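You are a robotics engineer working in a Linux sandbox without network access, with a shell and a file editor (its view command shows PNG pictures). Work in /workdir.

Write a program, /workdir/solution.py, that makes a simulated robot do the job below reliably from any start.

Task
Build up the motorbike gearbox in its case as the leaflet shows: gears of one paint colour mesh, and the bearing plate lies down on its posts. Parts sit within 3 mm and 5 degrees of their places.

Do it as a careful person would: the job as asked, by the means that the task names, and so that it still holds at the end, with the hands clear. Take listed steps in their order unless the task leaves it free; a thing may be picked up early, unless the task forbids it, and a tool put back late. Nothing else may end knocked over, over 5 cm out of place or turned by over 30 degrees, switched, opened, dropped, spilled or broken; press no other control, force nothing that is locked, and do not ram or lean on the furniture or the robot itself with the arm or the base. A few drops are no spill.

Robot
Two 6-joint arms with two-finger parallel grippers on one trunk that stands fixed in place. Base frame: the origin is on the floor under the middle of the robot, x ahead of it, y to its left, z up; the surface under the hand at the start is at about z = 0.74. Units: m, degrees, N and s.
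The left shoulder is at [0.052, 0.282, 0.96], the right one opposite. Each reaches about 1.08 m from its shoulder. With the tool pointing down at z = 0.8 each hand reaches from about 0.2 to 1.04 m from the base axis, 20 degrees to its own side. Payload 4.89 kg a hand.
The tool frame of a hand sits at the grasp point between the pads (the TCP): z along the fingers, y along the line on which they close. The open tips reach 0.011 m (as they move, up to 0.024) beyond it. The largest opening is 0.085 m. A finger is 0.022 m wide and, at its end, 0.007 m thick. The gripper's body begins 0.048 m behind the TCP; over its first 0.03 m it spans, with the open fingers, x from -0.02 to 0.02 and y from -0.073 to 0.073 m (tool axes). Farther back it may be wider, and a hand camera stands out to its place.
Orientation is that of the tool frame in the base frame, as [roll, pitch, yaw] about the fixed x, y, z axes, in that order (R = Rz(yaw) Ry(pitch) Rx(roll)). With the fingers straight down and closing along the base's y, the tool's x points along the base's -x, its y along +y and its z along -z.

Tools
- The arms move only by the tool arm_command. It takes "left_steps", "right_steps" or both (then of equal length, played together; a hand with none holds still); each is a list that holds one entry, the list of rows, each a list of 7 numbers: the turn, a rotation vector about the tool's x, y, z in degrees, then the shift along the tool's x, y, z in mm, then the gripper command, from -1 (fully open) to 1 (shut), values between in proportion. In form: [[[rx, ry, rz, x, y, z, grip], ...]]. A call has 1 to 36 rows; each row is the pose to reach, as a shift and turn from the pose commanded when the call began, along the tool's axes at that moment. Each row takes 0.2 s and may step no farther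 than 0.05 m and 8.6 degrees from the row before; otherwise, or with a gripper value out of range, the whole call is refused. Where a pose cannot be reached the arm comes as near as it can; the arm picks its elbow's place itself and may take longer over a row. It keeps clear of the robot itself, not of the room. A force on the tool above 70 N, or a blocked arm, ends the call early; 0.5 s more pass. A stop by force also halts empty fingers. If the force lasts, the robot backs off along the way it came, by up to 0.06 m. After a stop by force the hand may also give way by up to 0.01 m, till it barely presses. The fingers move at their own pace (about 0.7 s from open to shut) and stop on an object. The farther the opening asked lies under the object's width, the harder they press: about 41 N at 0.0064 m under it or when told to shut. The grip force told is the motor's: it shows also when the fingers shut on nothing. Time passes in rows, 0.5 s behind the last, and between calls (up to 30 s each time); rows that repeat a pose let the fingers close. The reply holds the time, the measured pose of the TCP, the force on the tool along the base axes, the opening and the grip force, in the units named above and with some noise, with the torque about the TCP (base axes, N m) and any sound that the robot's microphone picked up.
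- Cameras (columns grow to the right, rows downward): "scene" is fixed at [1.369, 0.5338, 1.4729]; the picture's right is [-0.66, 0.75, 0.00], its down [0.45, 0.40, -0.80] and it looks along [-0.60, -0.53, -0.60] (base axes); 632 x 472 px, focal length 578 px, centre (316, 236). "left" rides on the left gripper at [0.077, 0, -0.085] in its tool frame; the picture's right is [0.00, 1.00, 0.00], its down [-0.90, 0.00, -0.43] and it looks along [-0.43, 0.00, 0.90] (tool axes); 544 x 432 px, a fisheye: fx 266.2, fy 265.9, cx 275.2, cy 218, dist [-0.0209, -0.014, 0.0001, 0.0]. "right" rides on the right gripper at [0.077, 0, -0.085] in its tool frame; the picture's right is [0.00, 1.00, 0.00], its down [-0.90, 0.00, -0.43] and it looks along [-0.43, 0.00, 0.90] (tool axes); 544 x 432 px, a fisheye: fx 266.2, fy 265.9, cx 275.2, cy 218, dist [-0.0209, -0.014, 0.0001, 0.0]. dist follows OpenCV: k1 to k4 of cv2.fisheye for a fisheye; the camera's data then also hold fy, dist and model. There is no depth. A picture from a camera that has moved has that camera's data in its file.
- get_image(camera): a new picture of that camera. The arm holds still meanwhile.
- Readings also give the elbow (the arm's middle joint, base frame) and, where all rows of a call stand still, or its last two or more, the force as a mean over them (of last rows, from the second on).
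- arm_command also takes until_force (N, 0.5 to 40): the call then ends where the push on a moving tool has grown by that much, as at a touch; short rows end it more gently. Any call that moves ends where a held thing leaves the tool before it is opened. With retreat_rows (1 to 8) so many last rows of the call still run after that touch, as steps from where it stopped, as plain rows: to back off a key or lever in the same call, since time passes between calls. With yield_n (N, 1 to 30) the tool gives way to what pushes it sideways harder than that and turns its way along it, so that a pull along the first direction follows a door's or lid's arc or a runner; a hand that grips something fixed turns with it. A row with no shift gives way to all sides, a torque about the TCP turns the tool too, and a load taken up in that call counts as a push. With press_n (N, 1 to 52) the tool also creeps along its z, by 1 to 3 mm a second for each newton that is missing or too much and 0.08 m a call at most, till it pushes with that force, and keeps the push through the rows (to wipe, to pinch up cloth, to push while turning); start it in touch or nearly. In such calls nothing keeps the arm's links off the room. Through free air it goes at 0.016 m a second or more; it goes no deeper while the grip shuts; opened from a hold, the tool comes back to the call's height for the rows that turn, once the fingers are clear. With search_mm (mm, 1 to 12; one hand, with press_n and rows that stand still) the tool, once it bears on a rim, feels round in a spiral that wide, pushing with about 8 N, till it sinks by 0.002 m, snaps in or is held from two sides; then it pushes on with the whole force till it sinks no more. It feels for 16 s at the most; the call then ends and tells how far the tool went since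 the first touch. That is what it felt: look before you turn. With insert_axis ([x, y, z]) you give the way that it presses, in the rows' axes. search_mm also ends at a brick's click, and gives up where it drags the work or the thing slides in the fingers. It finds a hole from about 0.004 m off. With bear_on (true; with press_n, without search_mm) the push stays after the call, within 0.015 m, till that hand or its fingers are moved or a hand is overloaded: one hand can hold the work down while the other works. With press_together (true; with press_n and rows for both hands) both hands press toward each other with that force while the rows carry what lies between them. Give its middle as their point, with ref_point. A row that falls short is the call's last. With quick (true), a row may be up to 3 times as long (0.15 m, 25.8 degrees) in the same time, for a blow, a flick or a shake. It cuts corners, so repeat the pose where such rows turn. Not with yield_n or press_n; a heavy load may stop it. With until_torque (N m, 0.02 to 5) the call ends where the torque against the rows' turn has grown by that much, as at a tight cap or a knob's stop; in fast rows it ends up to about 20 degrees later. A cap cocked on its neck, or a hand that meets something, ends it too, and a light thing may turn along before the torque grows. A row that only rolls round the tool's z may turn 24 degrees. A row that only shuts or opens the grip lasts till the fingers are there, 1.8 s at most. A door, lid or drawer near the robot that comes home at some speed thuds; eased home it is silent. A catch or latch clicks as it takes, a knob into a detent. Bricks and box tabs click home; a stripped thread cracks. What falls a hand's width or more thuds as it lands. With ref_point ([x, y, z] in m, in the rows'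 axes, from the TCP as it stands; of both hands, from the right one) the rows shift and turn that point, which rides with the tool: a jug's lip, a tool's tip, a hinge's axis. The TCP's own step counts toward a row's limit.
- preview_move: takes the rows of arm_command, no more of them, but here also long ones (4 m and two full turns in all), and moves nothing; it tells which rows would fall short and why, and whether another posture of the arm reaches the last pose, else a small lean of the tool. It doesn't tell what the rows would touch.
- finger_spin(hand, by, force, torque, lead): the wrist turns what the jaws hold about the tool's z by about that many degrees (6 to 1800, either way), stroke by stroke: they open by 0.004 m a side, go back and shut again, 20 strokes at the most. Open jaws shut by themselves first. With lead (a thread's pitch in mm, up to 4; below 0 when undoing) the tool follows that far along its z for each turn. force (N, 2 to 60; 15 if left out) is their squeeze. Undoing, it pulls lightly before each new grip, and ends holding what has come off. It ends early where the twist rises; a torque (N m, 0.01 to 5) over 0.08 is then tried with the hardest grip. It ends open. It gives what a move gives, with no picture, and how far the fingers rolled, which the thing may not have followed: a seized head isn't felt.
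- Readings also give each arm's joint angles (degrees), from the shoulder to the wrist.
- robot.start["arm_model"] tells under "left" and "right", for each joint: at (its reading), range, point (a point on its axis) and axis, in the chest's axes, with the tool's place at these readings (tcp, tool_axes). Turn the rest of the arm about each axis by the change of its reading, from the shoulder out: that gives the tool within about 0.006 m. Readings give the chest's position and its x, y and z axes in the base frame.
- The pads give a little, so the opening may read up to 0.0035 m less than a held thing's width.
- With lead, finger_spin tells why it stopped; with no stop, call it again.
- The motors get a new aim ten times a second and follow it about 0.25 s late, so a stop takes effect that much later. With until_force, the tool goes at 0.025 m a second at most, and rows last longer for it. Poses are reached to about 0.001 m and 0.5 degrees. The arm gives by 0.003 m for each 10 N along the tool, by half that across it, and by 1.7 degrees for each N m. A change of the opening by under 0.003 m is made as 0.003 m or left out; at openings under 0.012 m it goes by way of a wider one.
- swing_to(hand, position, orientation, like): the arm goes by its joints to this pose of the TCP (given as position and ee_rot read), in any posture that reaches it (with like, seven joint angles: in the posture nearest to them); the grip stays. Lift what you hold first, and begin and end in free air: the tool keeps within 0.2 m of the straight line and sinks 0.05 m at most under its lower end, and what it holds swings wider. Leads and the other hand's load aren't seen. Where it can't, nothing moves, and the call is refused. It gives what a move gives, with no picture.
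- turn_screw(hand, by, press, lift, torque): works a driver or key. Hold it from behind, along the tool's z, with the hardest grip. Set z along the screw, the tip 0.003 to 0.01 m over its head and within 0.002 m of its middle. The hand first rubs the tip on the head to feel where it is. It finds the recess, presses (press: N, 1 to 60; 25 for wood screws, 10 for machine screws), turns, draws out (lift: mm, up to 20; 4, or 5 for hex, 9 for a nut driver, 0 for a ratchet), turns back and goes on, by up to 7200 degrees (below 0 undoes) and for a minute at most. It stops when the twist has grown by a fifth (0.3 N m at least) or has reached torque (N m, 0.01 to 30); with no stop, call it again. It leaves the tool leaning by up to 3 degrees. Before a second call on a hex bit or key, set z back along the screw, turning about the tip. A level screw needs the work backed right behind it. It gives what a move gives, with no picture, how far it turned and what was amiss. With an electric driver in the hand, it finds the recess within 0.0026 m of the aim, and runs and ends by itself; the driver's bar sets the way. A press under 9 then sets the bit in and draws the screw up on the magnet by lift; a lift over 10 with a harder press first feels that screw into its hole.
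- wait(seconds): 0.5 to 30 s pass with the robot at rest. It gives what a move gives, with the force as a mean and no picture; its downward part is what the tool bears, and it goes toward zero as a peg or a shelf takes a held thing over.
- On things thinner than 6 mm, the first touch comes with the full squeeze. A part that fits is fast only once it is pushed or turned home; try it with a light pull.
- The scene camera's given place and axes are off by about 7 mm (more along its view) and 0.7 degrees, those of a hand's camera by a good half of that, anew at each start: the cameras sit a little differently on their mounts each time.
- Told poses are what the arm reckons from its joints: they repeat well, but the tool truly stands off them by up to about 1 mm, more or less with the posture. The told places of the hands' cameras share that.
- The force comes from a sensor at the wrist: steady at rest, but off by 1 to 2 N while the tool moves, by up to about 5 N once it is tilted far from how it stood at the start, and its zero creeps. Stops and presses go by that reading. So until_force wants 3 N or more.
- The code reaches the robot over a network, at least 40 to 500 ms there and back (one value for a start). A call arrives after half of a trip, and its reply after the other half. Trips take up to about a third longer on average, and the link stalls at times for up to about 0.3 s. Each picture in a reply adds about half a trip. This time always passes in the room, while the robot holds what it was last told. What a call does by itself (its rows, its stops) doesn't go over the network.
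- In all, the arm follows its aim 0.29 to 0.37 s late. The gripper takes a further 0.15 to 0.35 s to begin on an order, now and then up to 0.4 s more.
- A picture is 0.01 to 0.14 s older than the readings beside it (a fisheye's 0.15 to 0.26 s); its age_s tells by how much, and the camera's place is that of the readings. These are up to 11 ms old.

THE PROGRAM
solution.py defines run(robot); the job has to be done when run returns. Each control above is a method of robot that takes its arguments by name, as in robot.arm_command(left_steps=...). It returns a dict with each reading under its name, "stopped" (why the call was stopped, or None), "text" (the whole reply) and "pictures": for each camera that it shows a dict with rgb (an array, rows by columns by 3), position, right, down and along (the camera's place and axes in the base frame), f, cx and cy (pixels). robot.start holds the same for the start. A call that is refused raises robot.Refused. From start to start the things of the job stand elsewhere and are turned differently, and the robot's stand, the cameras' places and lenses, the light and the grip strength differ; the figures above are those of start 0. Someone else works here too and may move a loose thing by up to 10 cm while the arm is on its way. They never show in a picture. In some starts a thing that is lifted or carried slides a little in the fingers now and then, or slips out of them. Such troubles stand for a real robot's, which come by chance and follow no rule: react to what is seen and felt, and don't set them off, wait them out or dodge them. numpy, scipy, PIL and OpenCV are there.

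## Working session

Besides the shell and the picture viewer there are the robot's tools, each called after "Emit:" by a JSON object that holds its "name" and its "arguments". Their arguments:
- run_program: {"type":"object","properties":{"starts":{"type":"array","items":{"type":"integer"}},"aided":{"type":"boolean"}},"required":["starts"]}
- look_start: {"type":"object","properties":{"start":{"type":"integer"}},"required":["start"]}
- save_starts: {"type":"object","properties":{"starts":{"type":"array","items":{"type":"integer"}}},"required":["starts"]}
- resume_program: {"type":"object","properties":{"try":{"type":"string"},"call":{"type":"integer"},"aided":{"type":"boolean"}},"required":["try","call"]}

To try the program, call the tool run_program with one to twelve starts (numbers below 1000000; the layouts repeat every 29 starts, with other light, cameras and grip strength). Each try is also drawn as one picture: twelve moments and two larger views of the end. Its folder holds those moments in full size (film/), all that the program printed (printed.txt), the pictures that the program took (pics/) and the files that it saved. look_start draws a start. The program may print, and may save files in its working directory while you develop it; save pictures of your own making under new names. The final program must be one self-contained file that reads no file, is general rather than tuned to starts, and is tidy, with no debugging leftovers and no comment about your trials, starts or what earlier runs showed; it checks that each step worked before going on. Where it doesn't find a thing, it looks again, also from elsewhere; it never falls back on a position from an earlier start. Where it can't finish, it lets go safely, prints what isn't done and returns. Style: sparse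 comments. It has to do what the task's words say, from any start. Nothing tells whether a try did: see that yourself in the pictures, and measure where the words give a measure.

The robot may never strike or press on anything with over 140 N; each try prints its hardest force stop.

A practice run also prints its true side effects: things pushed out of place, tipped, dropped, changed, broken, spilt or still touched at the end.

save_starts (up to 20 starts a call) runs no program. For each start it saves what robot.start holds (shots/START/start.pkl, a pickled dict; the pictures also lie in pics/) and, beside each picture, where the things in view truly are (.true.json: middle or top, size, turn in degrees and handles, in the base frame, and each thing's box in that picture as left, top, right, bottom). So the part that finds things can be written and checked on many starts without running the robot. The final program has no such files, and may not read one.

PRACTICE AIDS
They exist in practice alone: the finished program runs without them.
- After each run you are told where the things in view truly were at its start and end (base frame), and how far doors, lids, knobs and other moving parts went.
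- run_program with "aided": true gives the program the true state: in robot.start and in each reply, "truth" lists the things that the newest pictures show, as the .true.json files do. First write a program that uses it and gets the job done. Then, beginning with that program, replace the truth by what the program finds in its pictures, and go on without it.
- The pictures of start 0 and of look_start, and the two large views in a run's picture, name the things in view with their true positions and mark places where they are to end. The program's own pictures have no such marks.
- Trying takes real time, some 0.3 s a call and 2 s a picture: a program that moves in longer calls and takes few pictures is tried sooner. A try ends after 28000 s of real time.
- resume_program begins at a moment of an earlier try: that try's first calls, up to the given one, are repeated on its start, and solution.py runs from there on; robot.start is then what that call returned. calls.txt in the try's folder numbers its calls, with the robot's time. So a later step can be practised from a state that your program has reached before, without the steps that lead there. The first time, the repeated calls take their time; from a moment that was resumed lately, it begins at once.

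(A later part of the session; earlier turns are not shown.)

```bash
cd /workdir && ls && wc -l solution.py && python -m py_compile solution.py
```

```text
__pycache__
ba1.py
cam.py
col.py
d.sh
data.py
dev.py
drops.py
e1.py
e10.py
e11.py
e2.py
e3.py
e4.py
e5.py
e6.py
e7.py
e8.py
e9.py
ed.py
exp_base.py
far.py
far2.py
far3.py
far4.py
feas.py
fk.py
hand.py
kin.py
lay.pkl
lay.py
lk.py
m0.pkl
mk.sh
mont.py
pics
q.py
runs
shots
side.py
slips.py
solution.py
src
src_ctx5
src_ctx6
src_ctx7
st.py
start0
sv.pkl
t1.py
t10.py
t11.py
t11.sh
t12.py
t13.py
t14.py
t15.py
t16.py
t17.py
t18.py
t19.py
t2.py
t20.py
t21.py
t22.py
t23.py
t24.py
t25.py
t26.py
t27.py
t28.py
t29.py
t3.py
t30.py
t4.py
t5.py
t6.py
t7.py
t8.py
t9.py
truth.py
v
w.sh
1892 solution.py
```

Emit:
{"name": "run_program", "arguments": {"starts": [152,153,154,155,156,157,158], "aided": false}}

```text
start 152: the program ran to its end; ended at 995 s after 509 calls; force stops 0; side effects: none; picture: runs/041_start152/film.png
truly, at the start (base frame, m): input shaft middle [0.69, 0.158, 0.795], turned 89.0 degrees; output shaft middle [0.745, 0.157, 0.795], turned 89.0 degrees; selector drum middle [0.907, 0.046, 0.789], turned 39.0 degrees; first input gear middle [0.645, 0.044, 0.746], turned -10.0 degrees; first output gear middle [1.044, -0.254, 0.746], turned -134.0 degrees; second input gear middle [0.887, -0.208, 0.746], turned -91.0 degrees; second output gear middle [0.647, -0.201, 0.746], turned -3.0 degrees; third input gear middle [0.815, -0.204, 0.746], turned -130.0 degrees; third output gear middle [1.008, -0.102, 0.746], turned -29.0 degrees; fourth input gear middle [0.789, -0.284, 0.746], turned -39.0 degrees; fourth output gear middle [0.576, -0.331, 0.746], turned 34.0 degrees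; thrust collar middle [0.933, 0.1, 0.745], turned -62.0 degrees; case dowel middle [0.882, -0.073, 0.753], turned 37.0 degrees; thrust collar middle [0.671, -0.127, 0.745], turned 44.0 degrees; case dowel middle [0.934, -0.093, 0.753], turned -33.0 degrees; bearing plate middle [0.717, 0.28, 0.745], turned 20.0 degrees
truly, at the end (base frame, m): input shaft middle [0.777, -0.019, 0.801], turned 159.0 degrees; output shaft middle [0.778, 0.022, 0.801], turned 88.0 degrees; selector drum middle [0.777, -0.065, 0.801], turned -54.0 degrees; first input gear middle [0.777, -0.019, 0.783], turned -13.0 degrees; first output gear middle [0.778, 0.022, 0.783], turned -59.0 degrees; second input gear middle [0.777, -0.019, 0.794], turned -91.0 degrees; second output gear middle [0.778, 0.022, 0.795], turned -4.0 degrees; third input gear middle [0.777, -0.019, 0.806], turned -131.0 degrees; third output gear middle [0.778, 0.022, 0.806], turned 37.0 degrees; fourth input gear middle [0.778, -0.019, 0.818], turned -41.0 degrees; fourth output gear middle [0.778, 0.022, 0.818], turned 123.0 degrees; case dowel middle [0.779, 0.071, 0.837], turned 35.0 degrees; bearing plate middle [0.778, -0.013, 0.841], turned 89.0 degrees; hub leaflet middle [0.478, -0.594, 0.873], turned 89.0 degrees; blue mailer right outer wall middle [0.513, 0.503, 0.741], turned to -0.0 degrees (shut 90.0, open 0.0); blue mailer middle [0.515, 0.626, 0.741], turned -91.0 degrees
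truly, parts that move: blue mailer right outer wall turns from 90 (shut) to 0 (open) degrees: -0 at the start, -0 to -0 on the way, -0 at the end
The gearbox is built up.

start 153: the program ran to its end; ended at 947 s after 455 calls; force stops 0; side effects: none; picture: runs/041_start153/film.png
truly, at the start (base frame, m): input shaft middle [0.711, -0.181, 0.795], turned -88.0 degrees; output shaft middle [0.656, -0.183, 0.795], turned -88.0 degrees; selector drum middle [0.544, 0.002, 0.755], turned -95.0 degrees; first input gear middle [0.421, 0.021, 0.746], turned 173.0 degrees; first output gear middle [0.359, 0.089, 0.746], turned -99.0 degrees; second input gear middle [0.511, -0.041, 0.746], turned 49.0 degrees; second output gear middle [0.591, 0.257, 0.746], turned 78.0 degrees; third input gear middle [0.896, 0.288, 0.746], turned 50.0 degrees; third output gear middle [0.581, 0.167, 0.746], turned -163.0 degrees; fourth input gear middle [0.737, 0.213, 0.746], turned 6.0 degrees; fourth output gear middle [0.76, -0.098, 0.746], turned 105.0 degrees; thrust collar middle [0.758, 0.127, 0.745], turned -122.0 degrees; case dowel middle [0.681, 0.123, 0.753], turned 67.0 degrees; thrust collar middle [0.764, -0.208, 0.745], turned 33.0 degrees; case dowel middle [0.754, -0.045, 0.753], turned 85.0 degrees; bearing plate middle [0.556, -0.317, 0.745], turned -47.0 degrees
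truly, at the end (base frame, m): input shaft middle [0.649, -0.007, 0.801], turned 11.0 degrees; output shaft middle [0.648, -0.049, 0.801], turned -89.0 degrees; selector drum middle [0.649, 0.039, 0.801], turned 33.0 degrees; first output gear middle [0.648, -0.049, 0.783], turned -100.0 degrees; second output gear middle [0.648, -0.049, 0.795], turned 75.0 degrees; third output gear middle [0.648, -0.049, 0.806], turned -165.0 degrees; fourth input gear middle [0.649, -0.007, 0.818], turned 9.0 degrees; fourth output gear middle [0.648, -0.049, 0.818], turned 66.0 degrees; thrust collar middle [0.648, -0.049, 0.829], turned -123.0 degrees; case dowel middle [0.65, 0.07, 0.837], turned 65.0 degrees; thrust collar middle [0.649, -0.007, 0.829], turned -56.0 degrees; case dowel middle [0.648, -0.098, 0.837], turned 78.0 degrees; bearing plate middle [0.649, -0.014, 0.841], turned -91.0 degrees; mailer leaflet middle [0.525, -0.746, 0.873], turned 89.0 degrees; wheel spacer middle [0.536, 0.539, 0.747], turned -91.0 degrees; sprocket nut middle [0.53, 0.434, 0.745], turned 179.0 degrees
The gearbox is built up.

start 154: the program ran to its end; ended at 912 s after 410 calls; force stops 0; side effects: none; picture: runs/041_start154/film.png
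truly, at the start (base frame, m): input shaft middle [0.767, -0.122, 0.795], turned -99.0 degrees; output shaft middle [0.713, -0.113, 0.795], turned -99.0 degrees; selector drum middle [0.609, 0.077, 0.789], turned 139.0 degrees; first input gear middle [0.614, 0.255, 0.746], turned -30.0 degrees; first output gear middle [0.865, 0.281, 0.746], turned 14.0 degrees; second input gear middle [0.519, 0.253, 0.746], turned 135.0 degrees; second output gear middle [0.833, 0.061, 0.746], turned -161.0 degrees; third input gear middle [0.869, 0.157, 0.746], turned -97.0 degrees; third output gear middle [0.716, 0.275, 0.746], turned 105.0 degrees; fourth input gear middle [0.49, 0.144, 0.746], turned -71.0 degrees; fourth output gear middle [0.732, 0.363, 0.746], turned 91.0 degrees; thrust collar middle [0.514, 0.055, 0.745], turned 117.0 degrees; case dowel middle [0.572, 0.125, 0.753], turned -10.0 degrees; thrust collar middle [0.597, 0.017, 0.745], turned 37.0 degrees; case dowel middle [0.811, 0.159, 0.753], turned -76.0 degrees; bearing plate middle [0.652, -0.256, 0.745], turned -168.0 degrees
truly, at the end (base frame, m): input shaft middle [0.719, 0.105, 0.801], turned 8.0 degrees; output shaft middle [0.716, 0.064, 0.801], turned -102.0 degrees; selector drum middle [0.721, 0.151, 0.801], turned 136.0 degrees; first input gear middle [0.719, 0.105, 0.783], turned -33.0 degrees; first output gear middle [0.716, 0.064, 0.783], turned -78.0 degrees; second input gear middle [0.719, 0.105, 0.794], turned 131.0 degrees; second output gear middle [0.717, 0.064, 0.795], turned 152.0 degrees; third input gear middle [0.719, 0.105, 0.806], turned -60.0 degrees; third output gear middle [0.716, 0.064, 0.806], turned 104.0 degrees; fourth input gear middle [0.718, 0.105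, 0.818], turned -74.0 degrees; fourth output gear middle [0.716, 0.064, 0.818], turned 87.0 degrees; thrust collar middle [0.716, 0.064, 0.829], turned 114.0 degrees; case dowel middle [0.723, 0.183, 0.837], turned -13.0 degrees; bearing plate middle [0.719, 0.099, 0.841], turned -93.0 degrees; mailer leaflet middle [0.563, -0.627, 0.873], turned 87.0 degrees; sprocket nut middle [0.618, 0.551, 0.745], turned 177.0 degrees
The gearbox is built up.

start 155: the program ran to its end; ended at 953 s after 462 calls; force stops 0; side effects: none; picture: runs/041_start155/film.png
truly, at the start (base frame, m): input shaft middle [0.672, -0.002, 0.795], turned 90.0 degrees; output shaft middle [0.727, -0.001, 0.795], turned 90.0 degrees; selector drum middle [0.858, -0.064, 0.789], turned -175.0 degrees; first input gear middle [0.855, -0.322, 0.746], turned 42.0 degrees; first output gear middle [0.723, -0.363, 0.746], turned 57.0 degrees; second input gear middle [0.935, -0.42, 0.746], turned 102.0 degrees; second output gear middle [0.581, -0.299, 0.746], turned 74.0 degrees; third input gear middle [0.503, -0.388, 0.746], turned -75.0 degrees; third output gear middle [0.987, -0.163, 0.746], turned 161.0 degrees; fourth input gear middle [0.584, -0.165, 0.746], turned -32.0 degrees; fourth output gear middle [0.946, -0.353, 0.746], turned -140.0 degrees; thrust collar middle [0.613, 0.024, 0.745], turned 14.0 degrees; case dowel middle [0.817, 0.139, 0.753], turned -59.0 degrees; thrust collar middle [0.839, -0.26, 0.745], turned -97.0 degrees; case dowel middle [0.638, -0.189, 0.753], turned 96.0 degrees; bearing plate middle [0.647, 0.101, 0.745], turned 9.0 degrees
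truly, at the end (base frame, m): input shaft middle [0.732, -0.162, 0.801], turned 169.0 degrees; output shaft middle [0.733, -0.121, 0.801], turned 88.0 degrees; selector drum middle [0.731, -0.208, 0.801], turned -87.0 degrees; first input gear middle [0.732, -0.162, 0.783], turned 40.0 degrees; first output gear middle [0.734, -0.121, 0.783], turned 55.0 degrees; second input gear middle [0.732, -0.162, 0.794], turned 100.0 degrees; second output gear middle [0.733, -0.121, 0.795], turned 72.0 degrees; third input gear middle [0.732, -0.162, 0.806], turned -32.0 degrees; third output gear middle [0.734, -0.121, 0.806], turned -142.0 degrees; fourth input gear middle [0.732, -0.162, 0.818], turned -32.0 degrees; fourth output gear middle [0.733, -0.121, 0.818], turned -67.0 degrees; thrust collar middle [0.733, -0.121, 0.829], turned -18.0 degrees; case dowel middle [0.735, -0.072, 0.837], turned 30.0 degrees; thrust collar middle [0.732, -0.162, 0.829], turned -98.0 degrees; case dowel middle [0.729, -0.24, 0.837], turned 99.0 degrees; bearing plate middle [0.732, -0.156, 0.841], turned 88.0 degrees
The gearbox is built up.

start 156: the program ran to its end; ended at 1187 s after 551 calls; force stops 0; side effects: none; picture: runs/041_start156/film.png
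truly, at the start (base frame, m): input shaft middle [0.765, 0.102, 0.795], turned 94.0 degrees; output shaft middle [0.82, 0.106, 0.795], turned 94.0 degrees; selector drum middle [0.752, 0.03, 0.795], turned -19.0 degrees; first input gear middle [1.017, -0.197, 0.746], turned 19.0 degrees; first output gear middle [0.906, -0.322, 0.746], turned 154.0 degrees; second input gear middle [0.992, -0.105, 0.746], turned -17.0 degrees; second output gear middle [0.647, -0.397, 0.746], turned -113.0 degrees; third input gear middle [0.742, -0.288, 0.746], turned 28.0 degrees; third output gear middle [1.029, -0.311, 0.746], turned 90.0 degrees; fourth input gear middle [0.697, -0.056, 0.746], turned -132.0 degrees; fourth output gear middle [0.705, -0.216, 0.746], turned 85.0 degrees; thrust collar middle [1.039, -0.043, 0.745], turned -139.0 degrees; case dowel middle [0.873, -0.247, 0.753], turned 49.0 degrees; thrust collar middle [0.846, 0.182, 0.745], turned -108.0 degrees; case dowel middle [0.731, 0.154, 0.753], turned -76.0 degrees; bearing plate middle [0.718, 0.282, 0.745], turned 45.0 degrees
truly, at the end (base frame, m): input shaft middle [0.819, -0.078, 0.801], turned -174.0 degrees; selector drum middle [0.821, -0.124, 0.801], turned -16.0 degrees; first output gear middle [0.818, -0.037, 0.783], turned -112.0 degrees; second input gear middle [0.819, -0.078, 0.794], turned 45.0 degrees; second output gear middle [0.817, -0.037, 0.795], turned -27.0 degrees; third input gear middle [0.819, -0.078, 0.806], turned 30.0 degrees; third output gear middle [0.818, -0.037, 0.806], turned -169.0 degrees; fourth input gear middle [0.819, -0.078, 0.818], turned -131.0 degrees; fourth output gear middle [0.817, -0.037, 0.818], turned 88.0 degrees; case dowel middle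 [0.822, -0.156, 0.837], turned 147.0 degrees; bearing plate middle [0.819, -0.073, 0.841], turned 93.0 degrees; hub leaflet middle [0.554, -0.669, 0.873], turned 92.0 degrees; blue mailer front wall middle [0.434, 0.547, 0.741], turned to 0.0 degrees (shut 90.0, open 0.0); blue mailer middle [0.519, 0.55, 0.741], turned -88.0 degrees; blue mailer left front ear middle [0.43, 0.661, 0.741], turned to -0.0 degrees (shut 90.0, open 0.0); blue mailer right front ear middle [0.44, 0.432, 0.741], turned to -0.0 degrees (shut 90.0, open 0.0)
truly, parts that move: blue mailer front wall turns from 90 (shut) to 0 (open) degrees: 0 at the start, 0 to 0 on the way, 0 at the end; blue mailer left front ear turns from 90 (shut) to 0 (open) degrees: -0 at the start, -0 to -0 on the way, -0 at the end; blue mailer right front ear turns from 90 (shut) to 0 (open) degrees: -0 at the start, -0 to -0 on the way, -0 at the end
Trying again: the thrust collar slipped out of the fingers.
The gearbox is built up.

start 157: the program ran to its end; ended at 1004 s after 486 calls; force stops 0; side effects: none; picture: runs/041_start157/film.png
truly, at the start (base frame, m): input shaft middle [0.64, 0.075, 0.795], turned 85.0 degrees; output shaft middle [0.694, 0.071, 0.795], turned 85.0 degrees; selector drum middle [0.931, 0.091, 0.789], turned -15.0 degrees; first input gear middle [0.868, -0.263, 0.746], turned -100.0 degrees; first output gear middle [0.924, -0.453, 0.746], turned -106.0 degrees; second input gear middle [0.958, -0.185, 0.746], turned -29.0 degrees; second output gear middle [0.589, -0.002, 0.746], turned -48.0 degrees; third input gear middle [0.703, -0.368, 0.746], turned 142.0 degrees; third output gear middle [0.581, -0.271, 0.746], turned 96.0 degrees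; fourth input gear middle [0.855, -0.034, 0.746], turned 95.0 degrees; fourth output gear middle [0.56, -0.127, 0.746], turned -27.0 degrees; thrust collar middle [0.834, -0.306, 0.745], turned 174.0 degrees; case dowel middle [0.92, -0.078, 0.753], turned 75.0 degrees; thrust collar middle [0.694, -0.277, 0.745], turned 31.0 degrees; case dowel middle [0.664, -0.096, 0.759], turned 56.0 degrees; bearing plate middle [0.731, 0.154, 0.745], turned 166.0 degrees
truly, at the end (base frame, m): input shaft middle [0.722, -0.118, 0.801], turned 172.0 degrees; output shaft middle [0.724, -0.077, 0.801], turned 82.0 degrees; selector drum middle [0.719, -0.164, 0.801], turned -108.0 degrees; first input gear middle [0.722, -0.118, 0.783], turned -103.0 degrees; first output gear middle [0.724, -0.077, 0.783], turned -20.0 degrees; second input gear middle [0.722, -0.118, 0.794], turned 53.0 degrees; second output gear middle [0.724, -0.077, 0.795], turned -52.0 degrees; third input gear middle [0.721, -0.118, 0.806], turned 128.0 degrees; third output gear middle [0.724, -0.077, 0.806], turned 64.0 degrees; fourth input gear middle [0.722, -0.118, 0.818], turned -178.0 degrees; fourth output gear middle [0.724, -0.077, 0.818], turned -61.0 degrees; thrust collar middle [0.724, -0.077, 0.829], turned 28.0 degrees; case dowel middle [0.727, -0.028, 0.837], turned 143.0 degrees; bearing plate middle [0.721, -0.112, 0.841], turned 87.0 degrees; hub leaflet middle [0.399, -0.68, 0.873], turned 87.0 degrees; blue mailer middle [0.485, 0.537, 0.741], turned -93.0 degrees
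Trying again: the fingers met something on their way to the red output gear.
The gearbox is built up.

start 158: the program ran to its end; ended at 944 s after 427 calls; force stops 0; side effects: none; picture: runs/041_start158/film.png
truly, at the start (base frame, m): input shaft middle [0.868, -0.216, 0.795], turned -95.0 degrees; output shaft middle [0.813, -0.212, 0.795], turned -95.0 degrees; selector drum middle [0.83, -0.293, 0.789], turned -102.0 degrees; first input gear middle [0.532, 0.089, 0.746], turned -60.0 degrees; first output gear middle [0.852, 0.121, 0.746], turned 69.0 degrees; second input gear middle [0.652, 0.23, 0.746], turned 178.0 degrees; second output gear middle [0.738, 0.21, 0.746], turned -116.0 degrees; third input gear middle [0.641, 0.126, 0.746], turned -166.0 degrees; third output gear middle [0.63, -0.069, 0.746], turned 80.0 degrees; fourth input gear middle [0.895, -0.049, 0.746], turned 31.0 degrees; fourth output gear middle [0.545, 0.175, 0.746], turned -52.0 degrees; thrust collar middle [0.622, 0.019, 0.745], turned 143.0 degrees; case dowel middle [0.637, 0.069, 0.753], turned -44.0 degrees; thrust collar middle [0.585, 0.101, 0.745], turned -18.0 degrees; case dowel middle [0.706, -0.099, 0.759], turned -40.0 degrees; bearing plate middle [0.521, -0.112, 0.745], turned 102.0 degrees
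truly, at the end (base frame, m): input shaft middle [0.762, -0.017, 0.801], turned 22.0 degrees; output shaft middle [0.766, -0.058, 0.801], turned -99.0 degrees; selector drum middle [0.757, 0.029, 0.801], turned -105.0 degrees; first input gear middle [0.761, -0.017, 0.783], turned -34.0 degrees; first output gear middle [0.766, -0.058, 0.783], turned -17.0 degrees; second input gear middle [0.761, -0.017, 0.794], turned 174.0 degrees; second output gear middle [0.766, -0.058, 0.795], turned -122.0 degrees; third input gear middle [0.762, -0.017, 0.806], turned -158.0 degrees; third output gear middle [0.766, -0.058, 0.806], turned 78.0 degrees; fourth input gear middle [0.762, -0.017, 0.818], turned 153.0 degrees; fourth output gear middle [0.766, -0.058, 0.818], turned -56.0 degrees; thrust collar middle [0.762, -0.017, 0.829], turned 139.0 degrees; case dowel middle [0.772, -0.106, 0.837], turned -49.0 degrees; thrust collar middle [0.766, -0.058, 0.829], turned -21.0 degrees; bearing plate middle [0.763, -0.023, 0.841], turned -84.0 degrees; wheel spacer middle [0.582, 0.512, 0.747], turned -84.0 degrees
The gearbox is built up.
```

```bash
cd /workdir; ls runs/041_start152 runs/041_start152/film; for s in 152 153 154 155 156 157 158; do echo $s; cat runs/041_start$s/printed.txt; done
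```

```text
runs/041_start152:
calls.txt
film
film.png
pics
printed.txt
solution.py

runs/041_start152/film:
00_0s.png
01_40s.png
02_73s.png
03_110s.png
04_192s.png
05_238s.png
06_330s.png
07_410s.png
08_567s.png
09_782s.png
10_869s.png
11_995s.png
152
The gearbox is built up.
153
The gearbox is built up.
154
The gearbox is built up.
155
The gearbox is built up.
156
Trying again: the thrust collar slipped out of the fingers.
The gearbox is built up.
157
Trying again: the fingers met something on their way to the red output gear.
The gearbox is built up.
158
The gearbox is built up.
```

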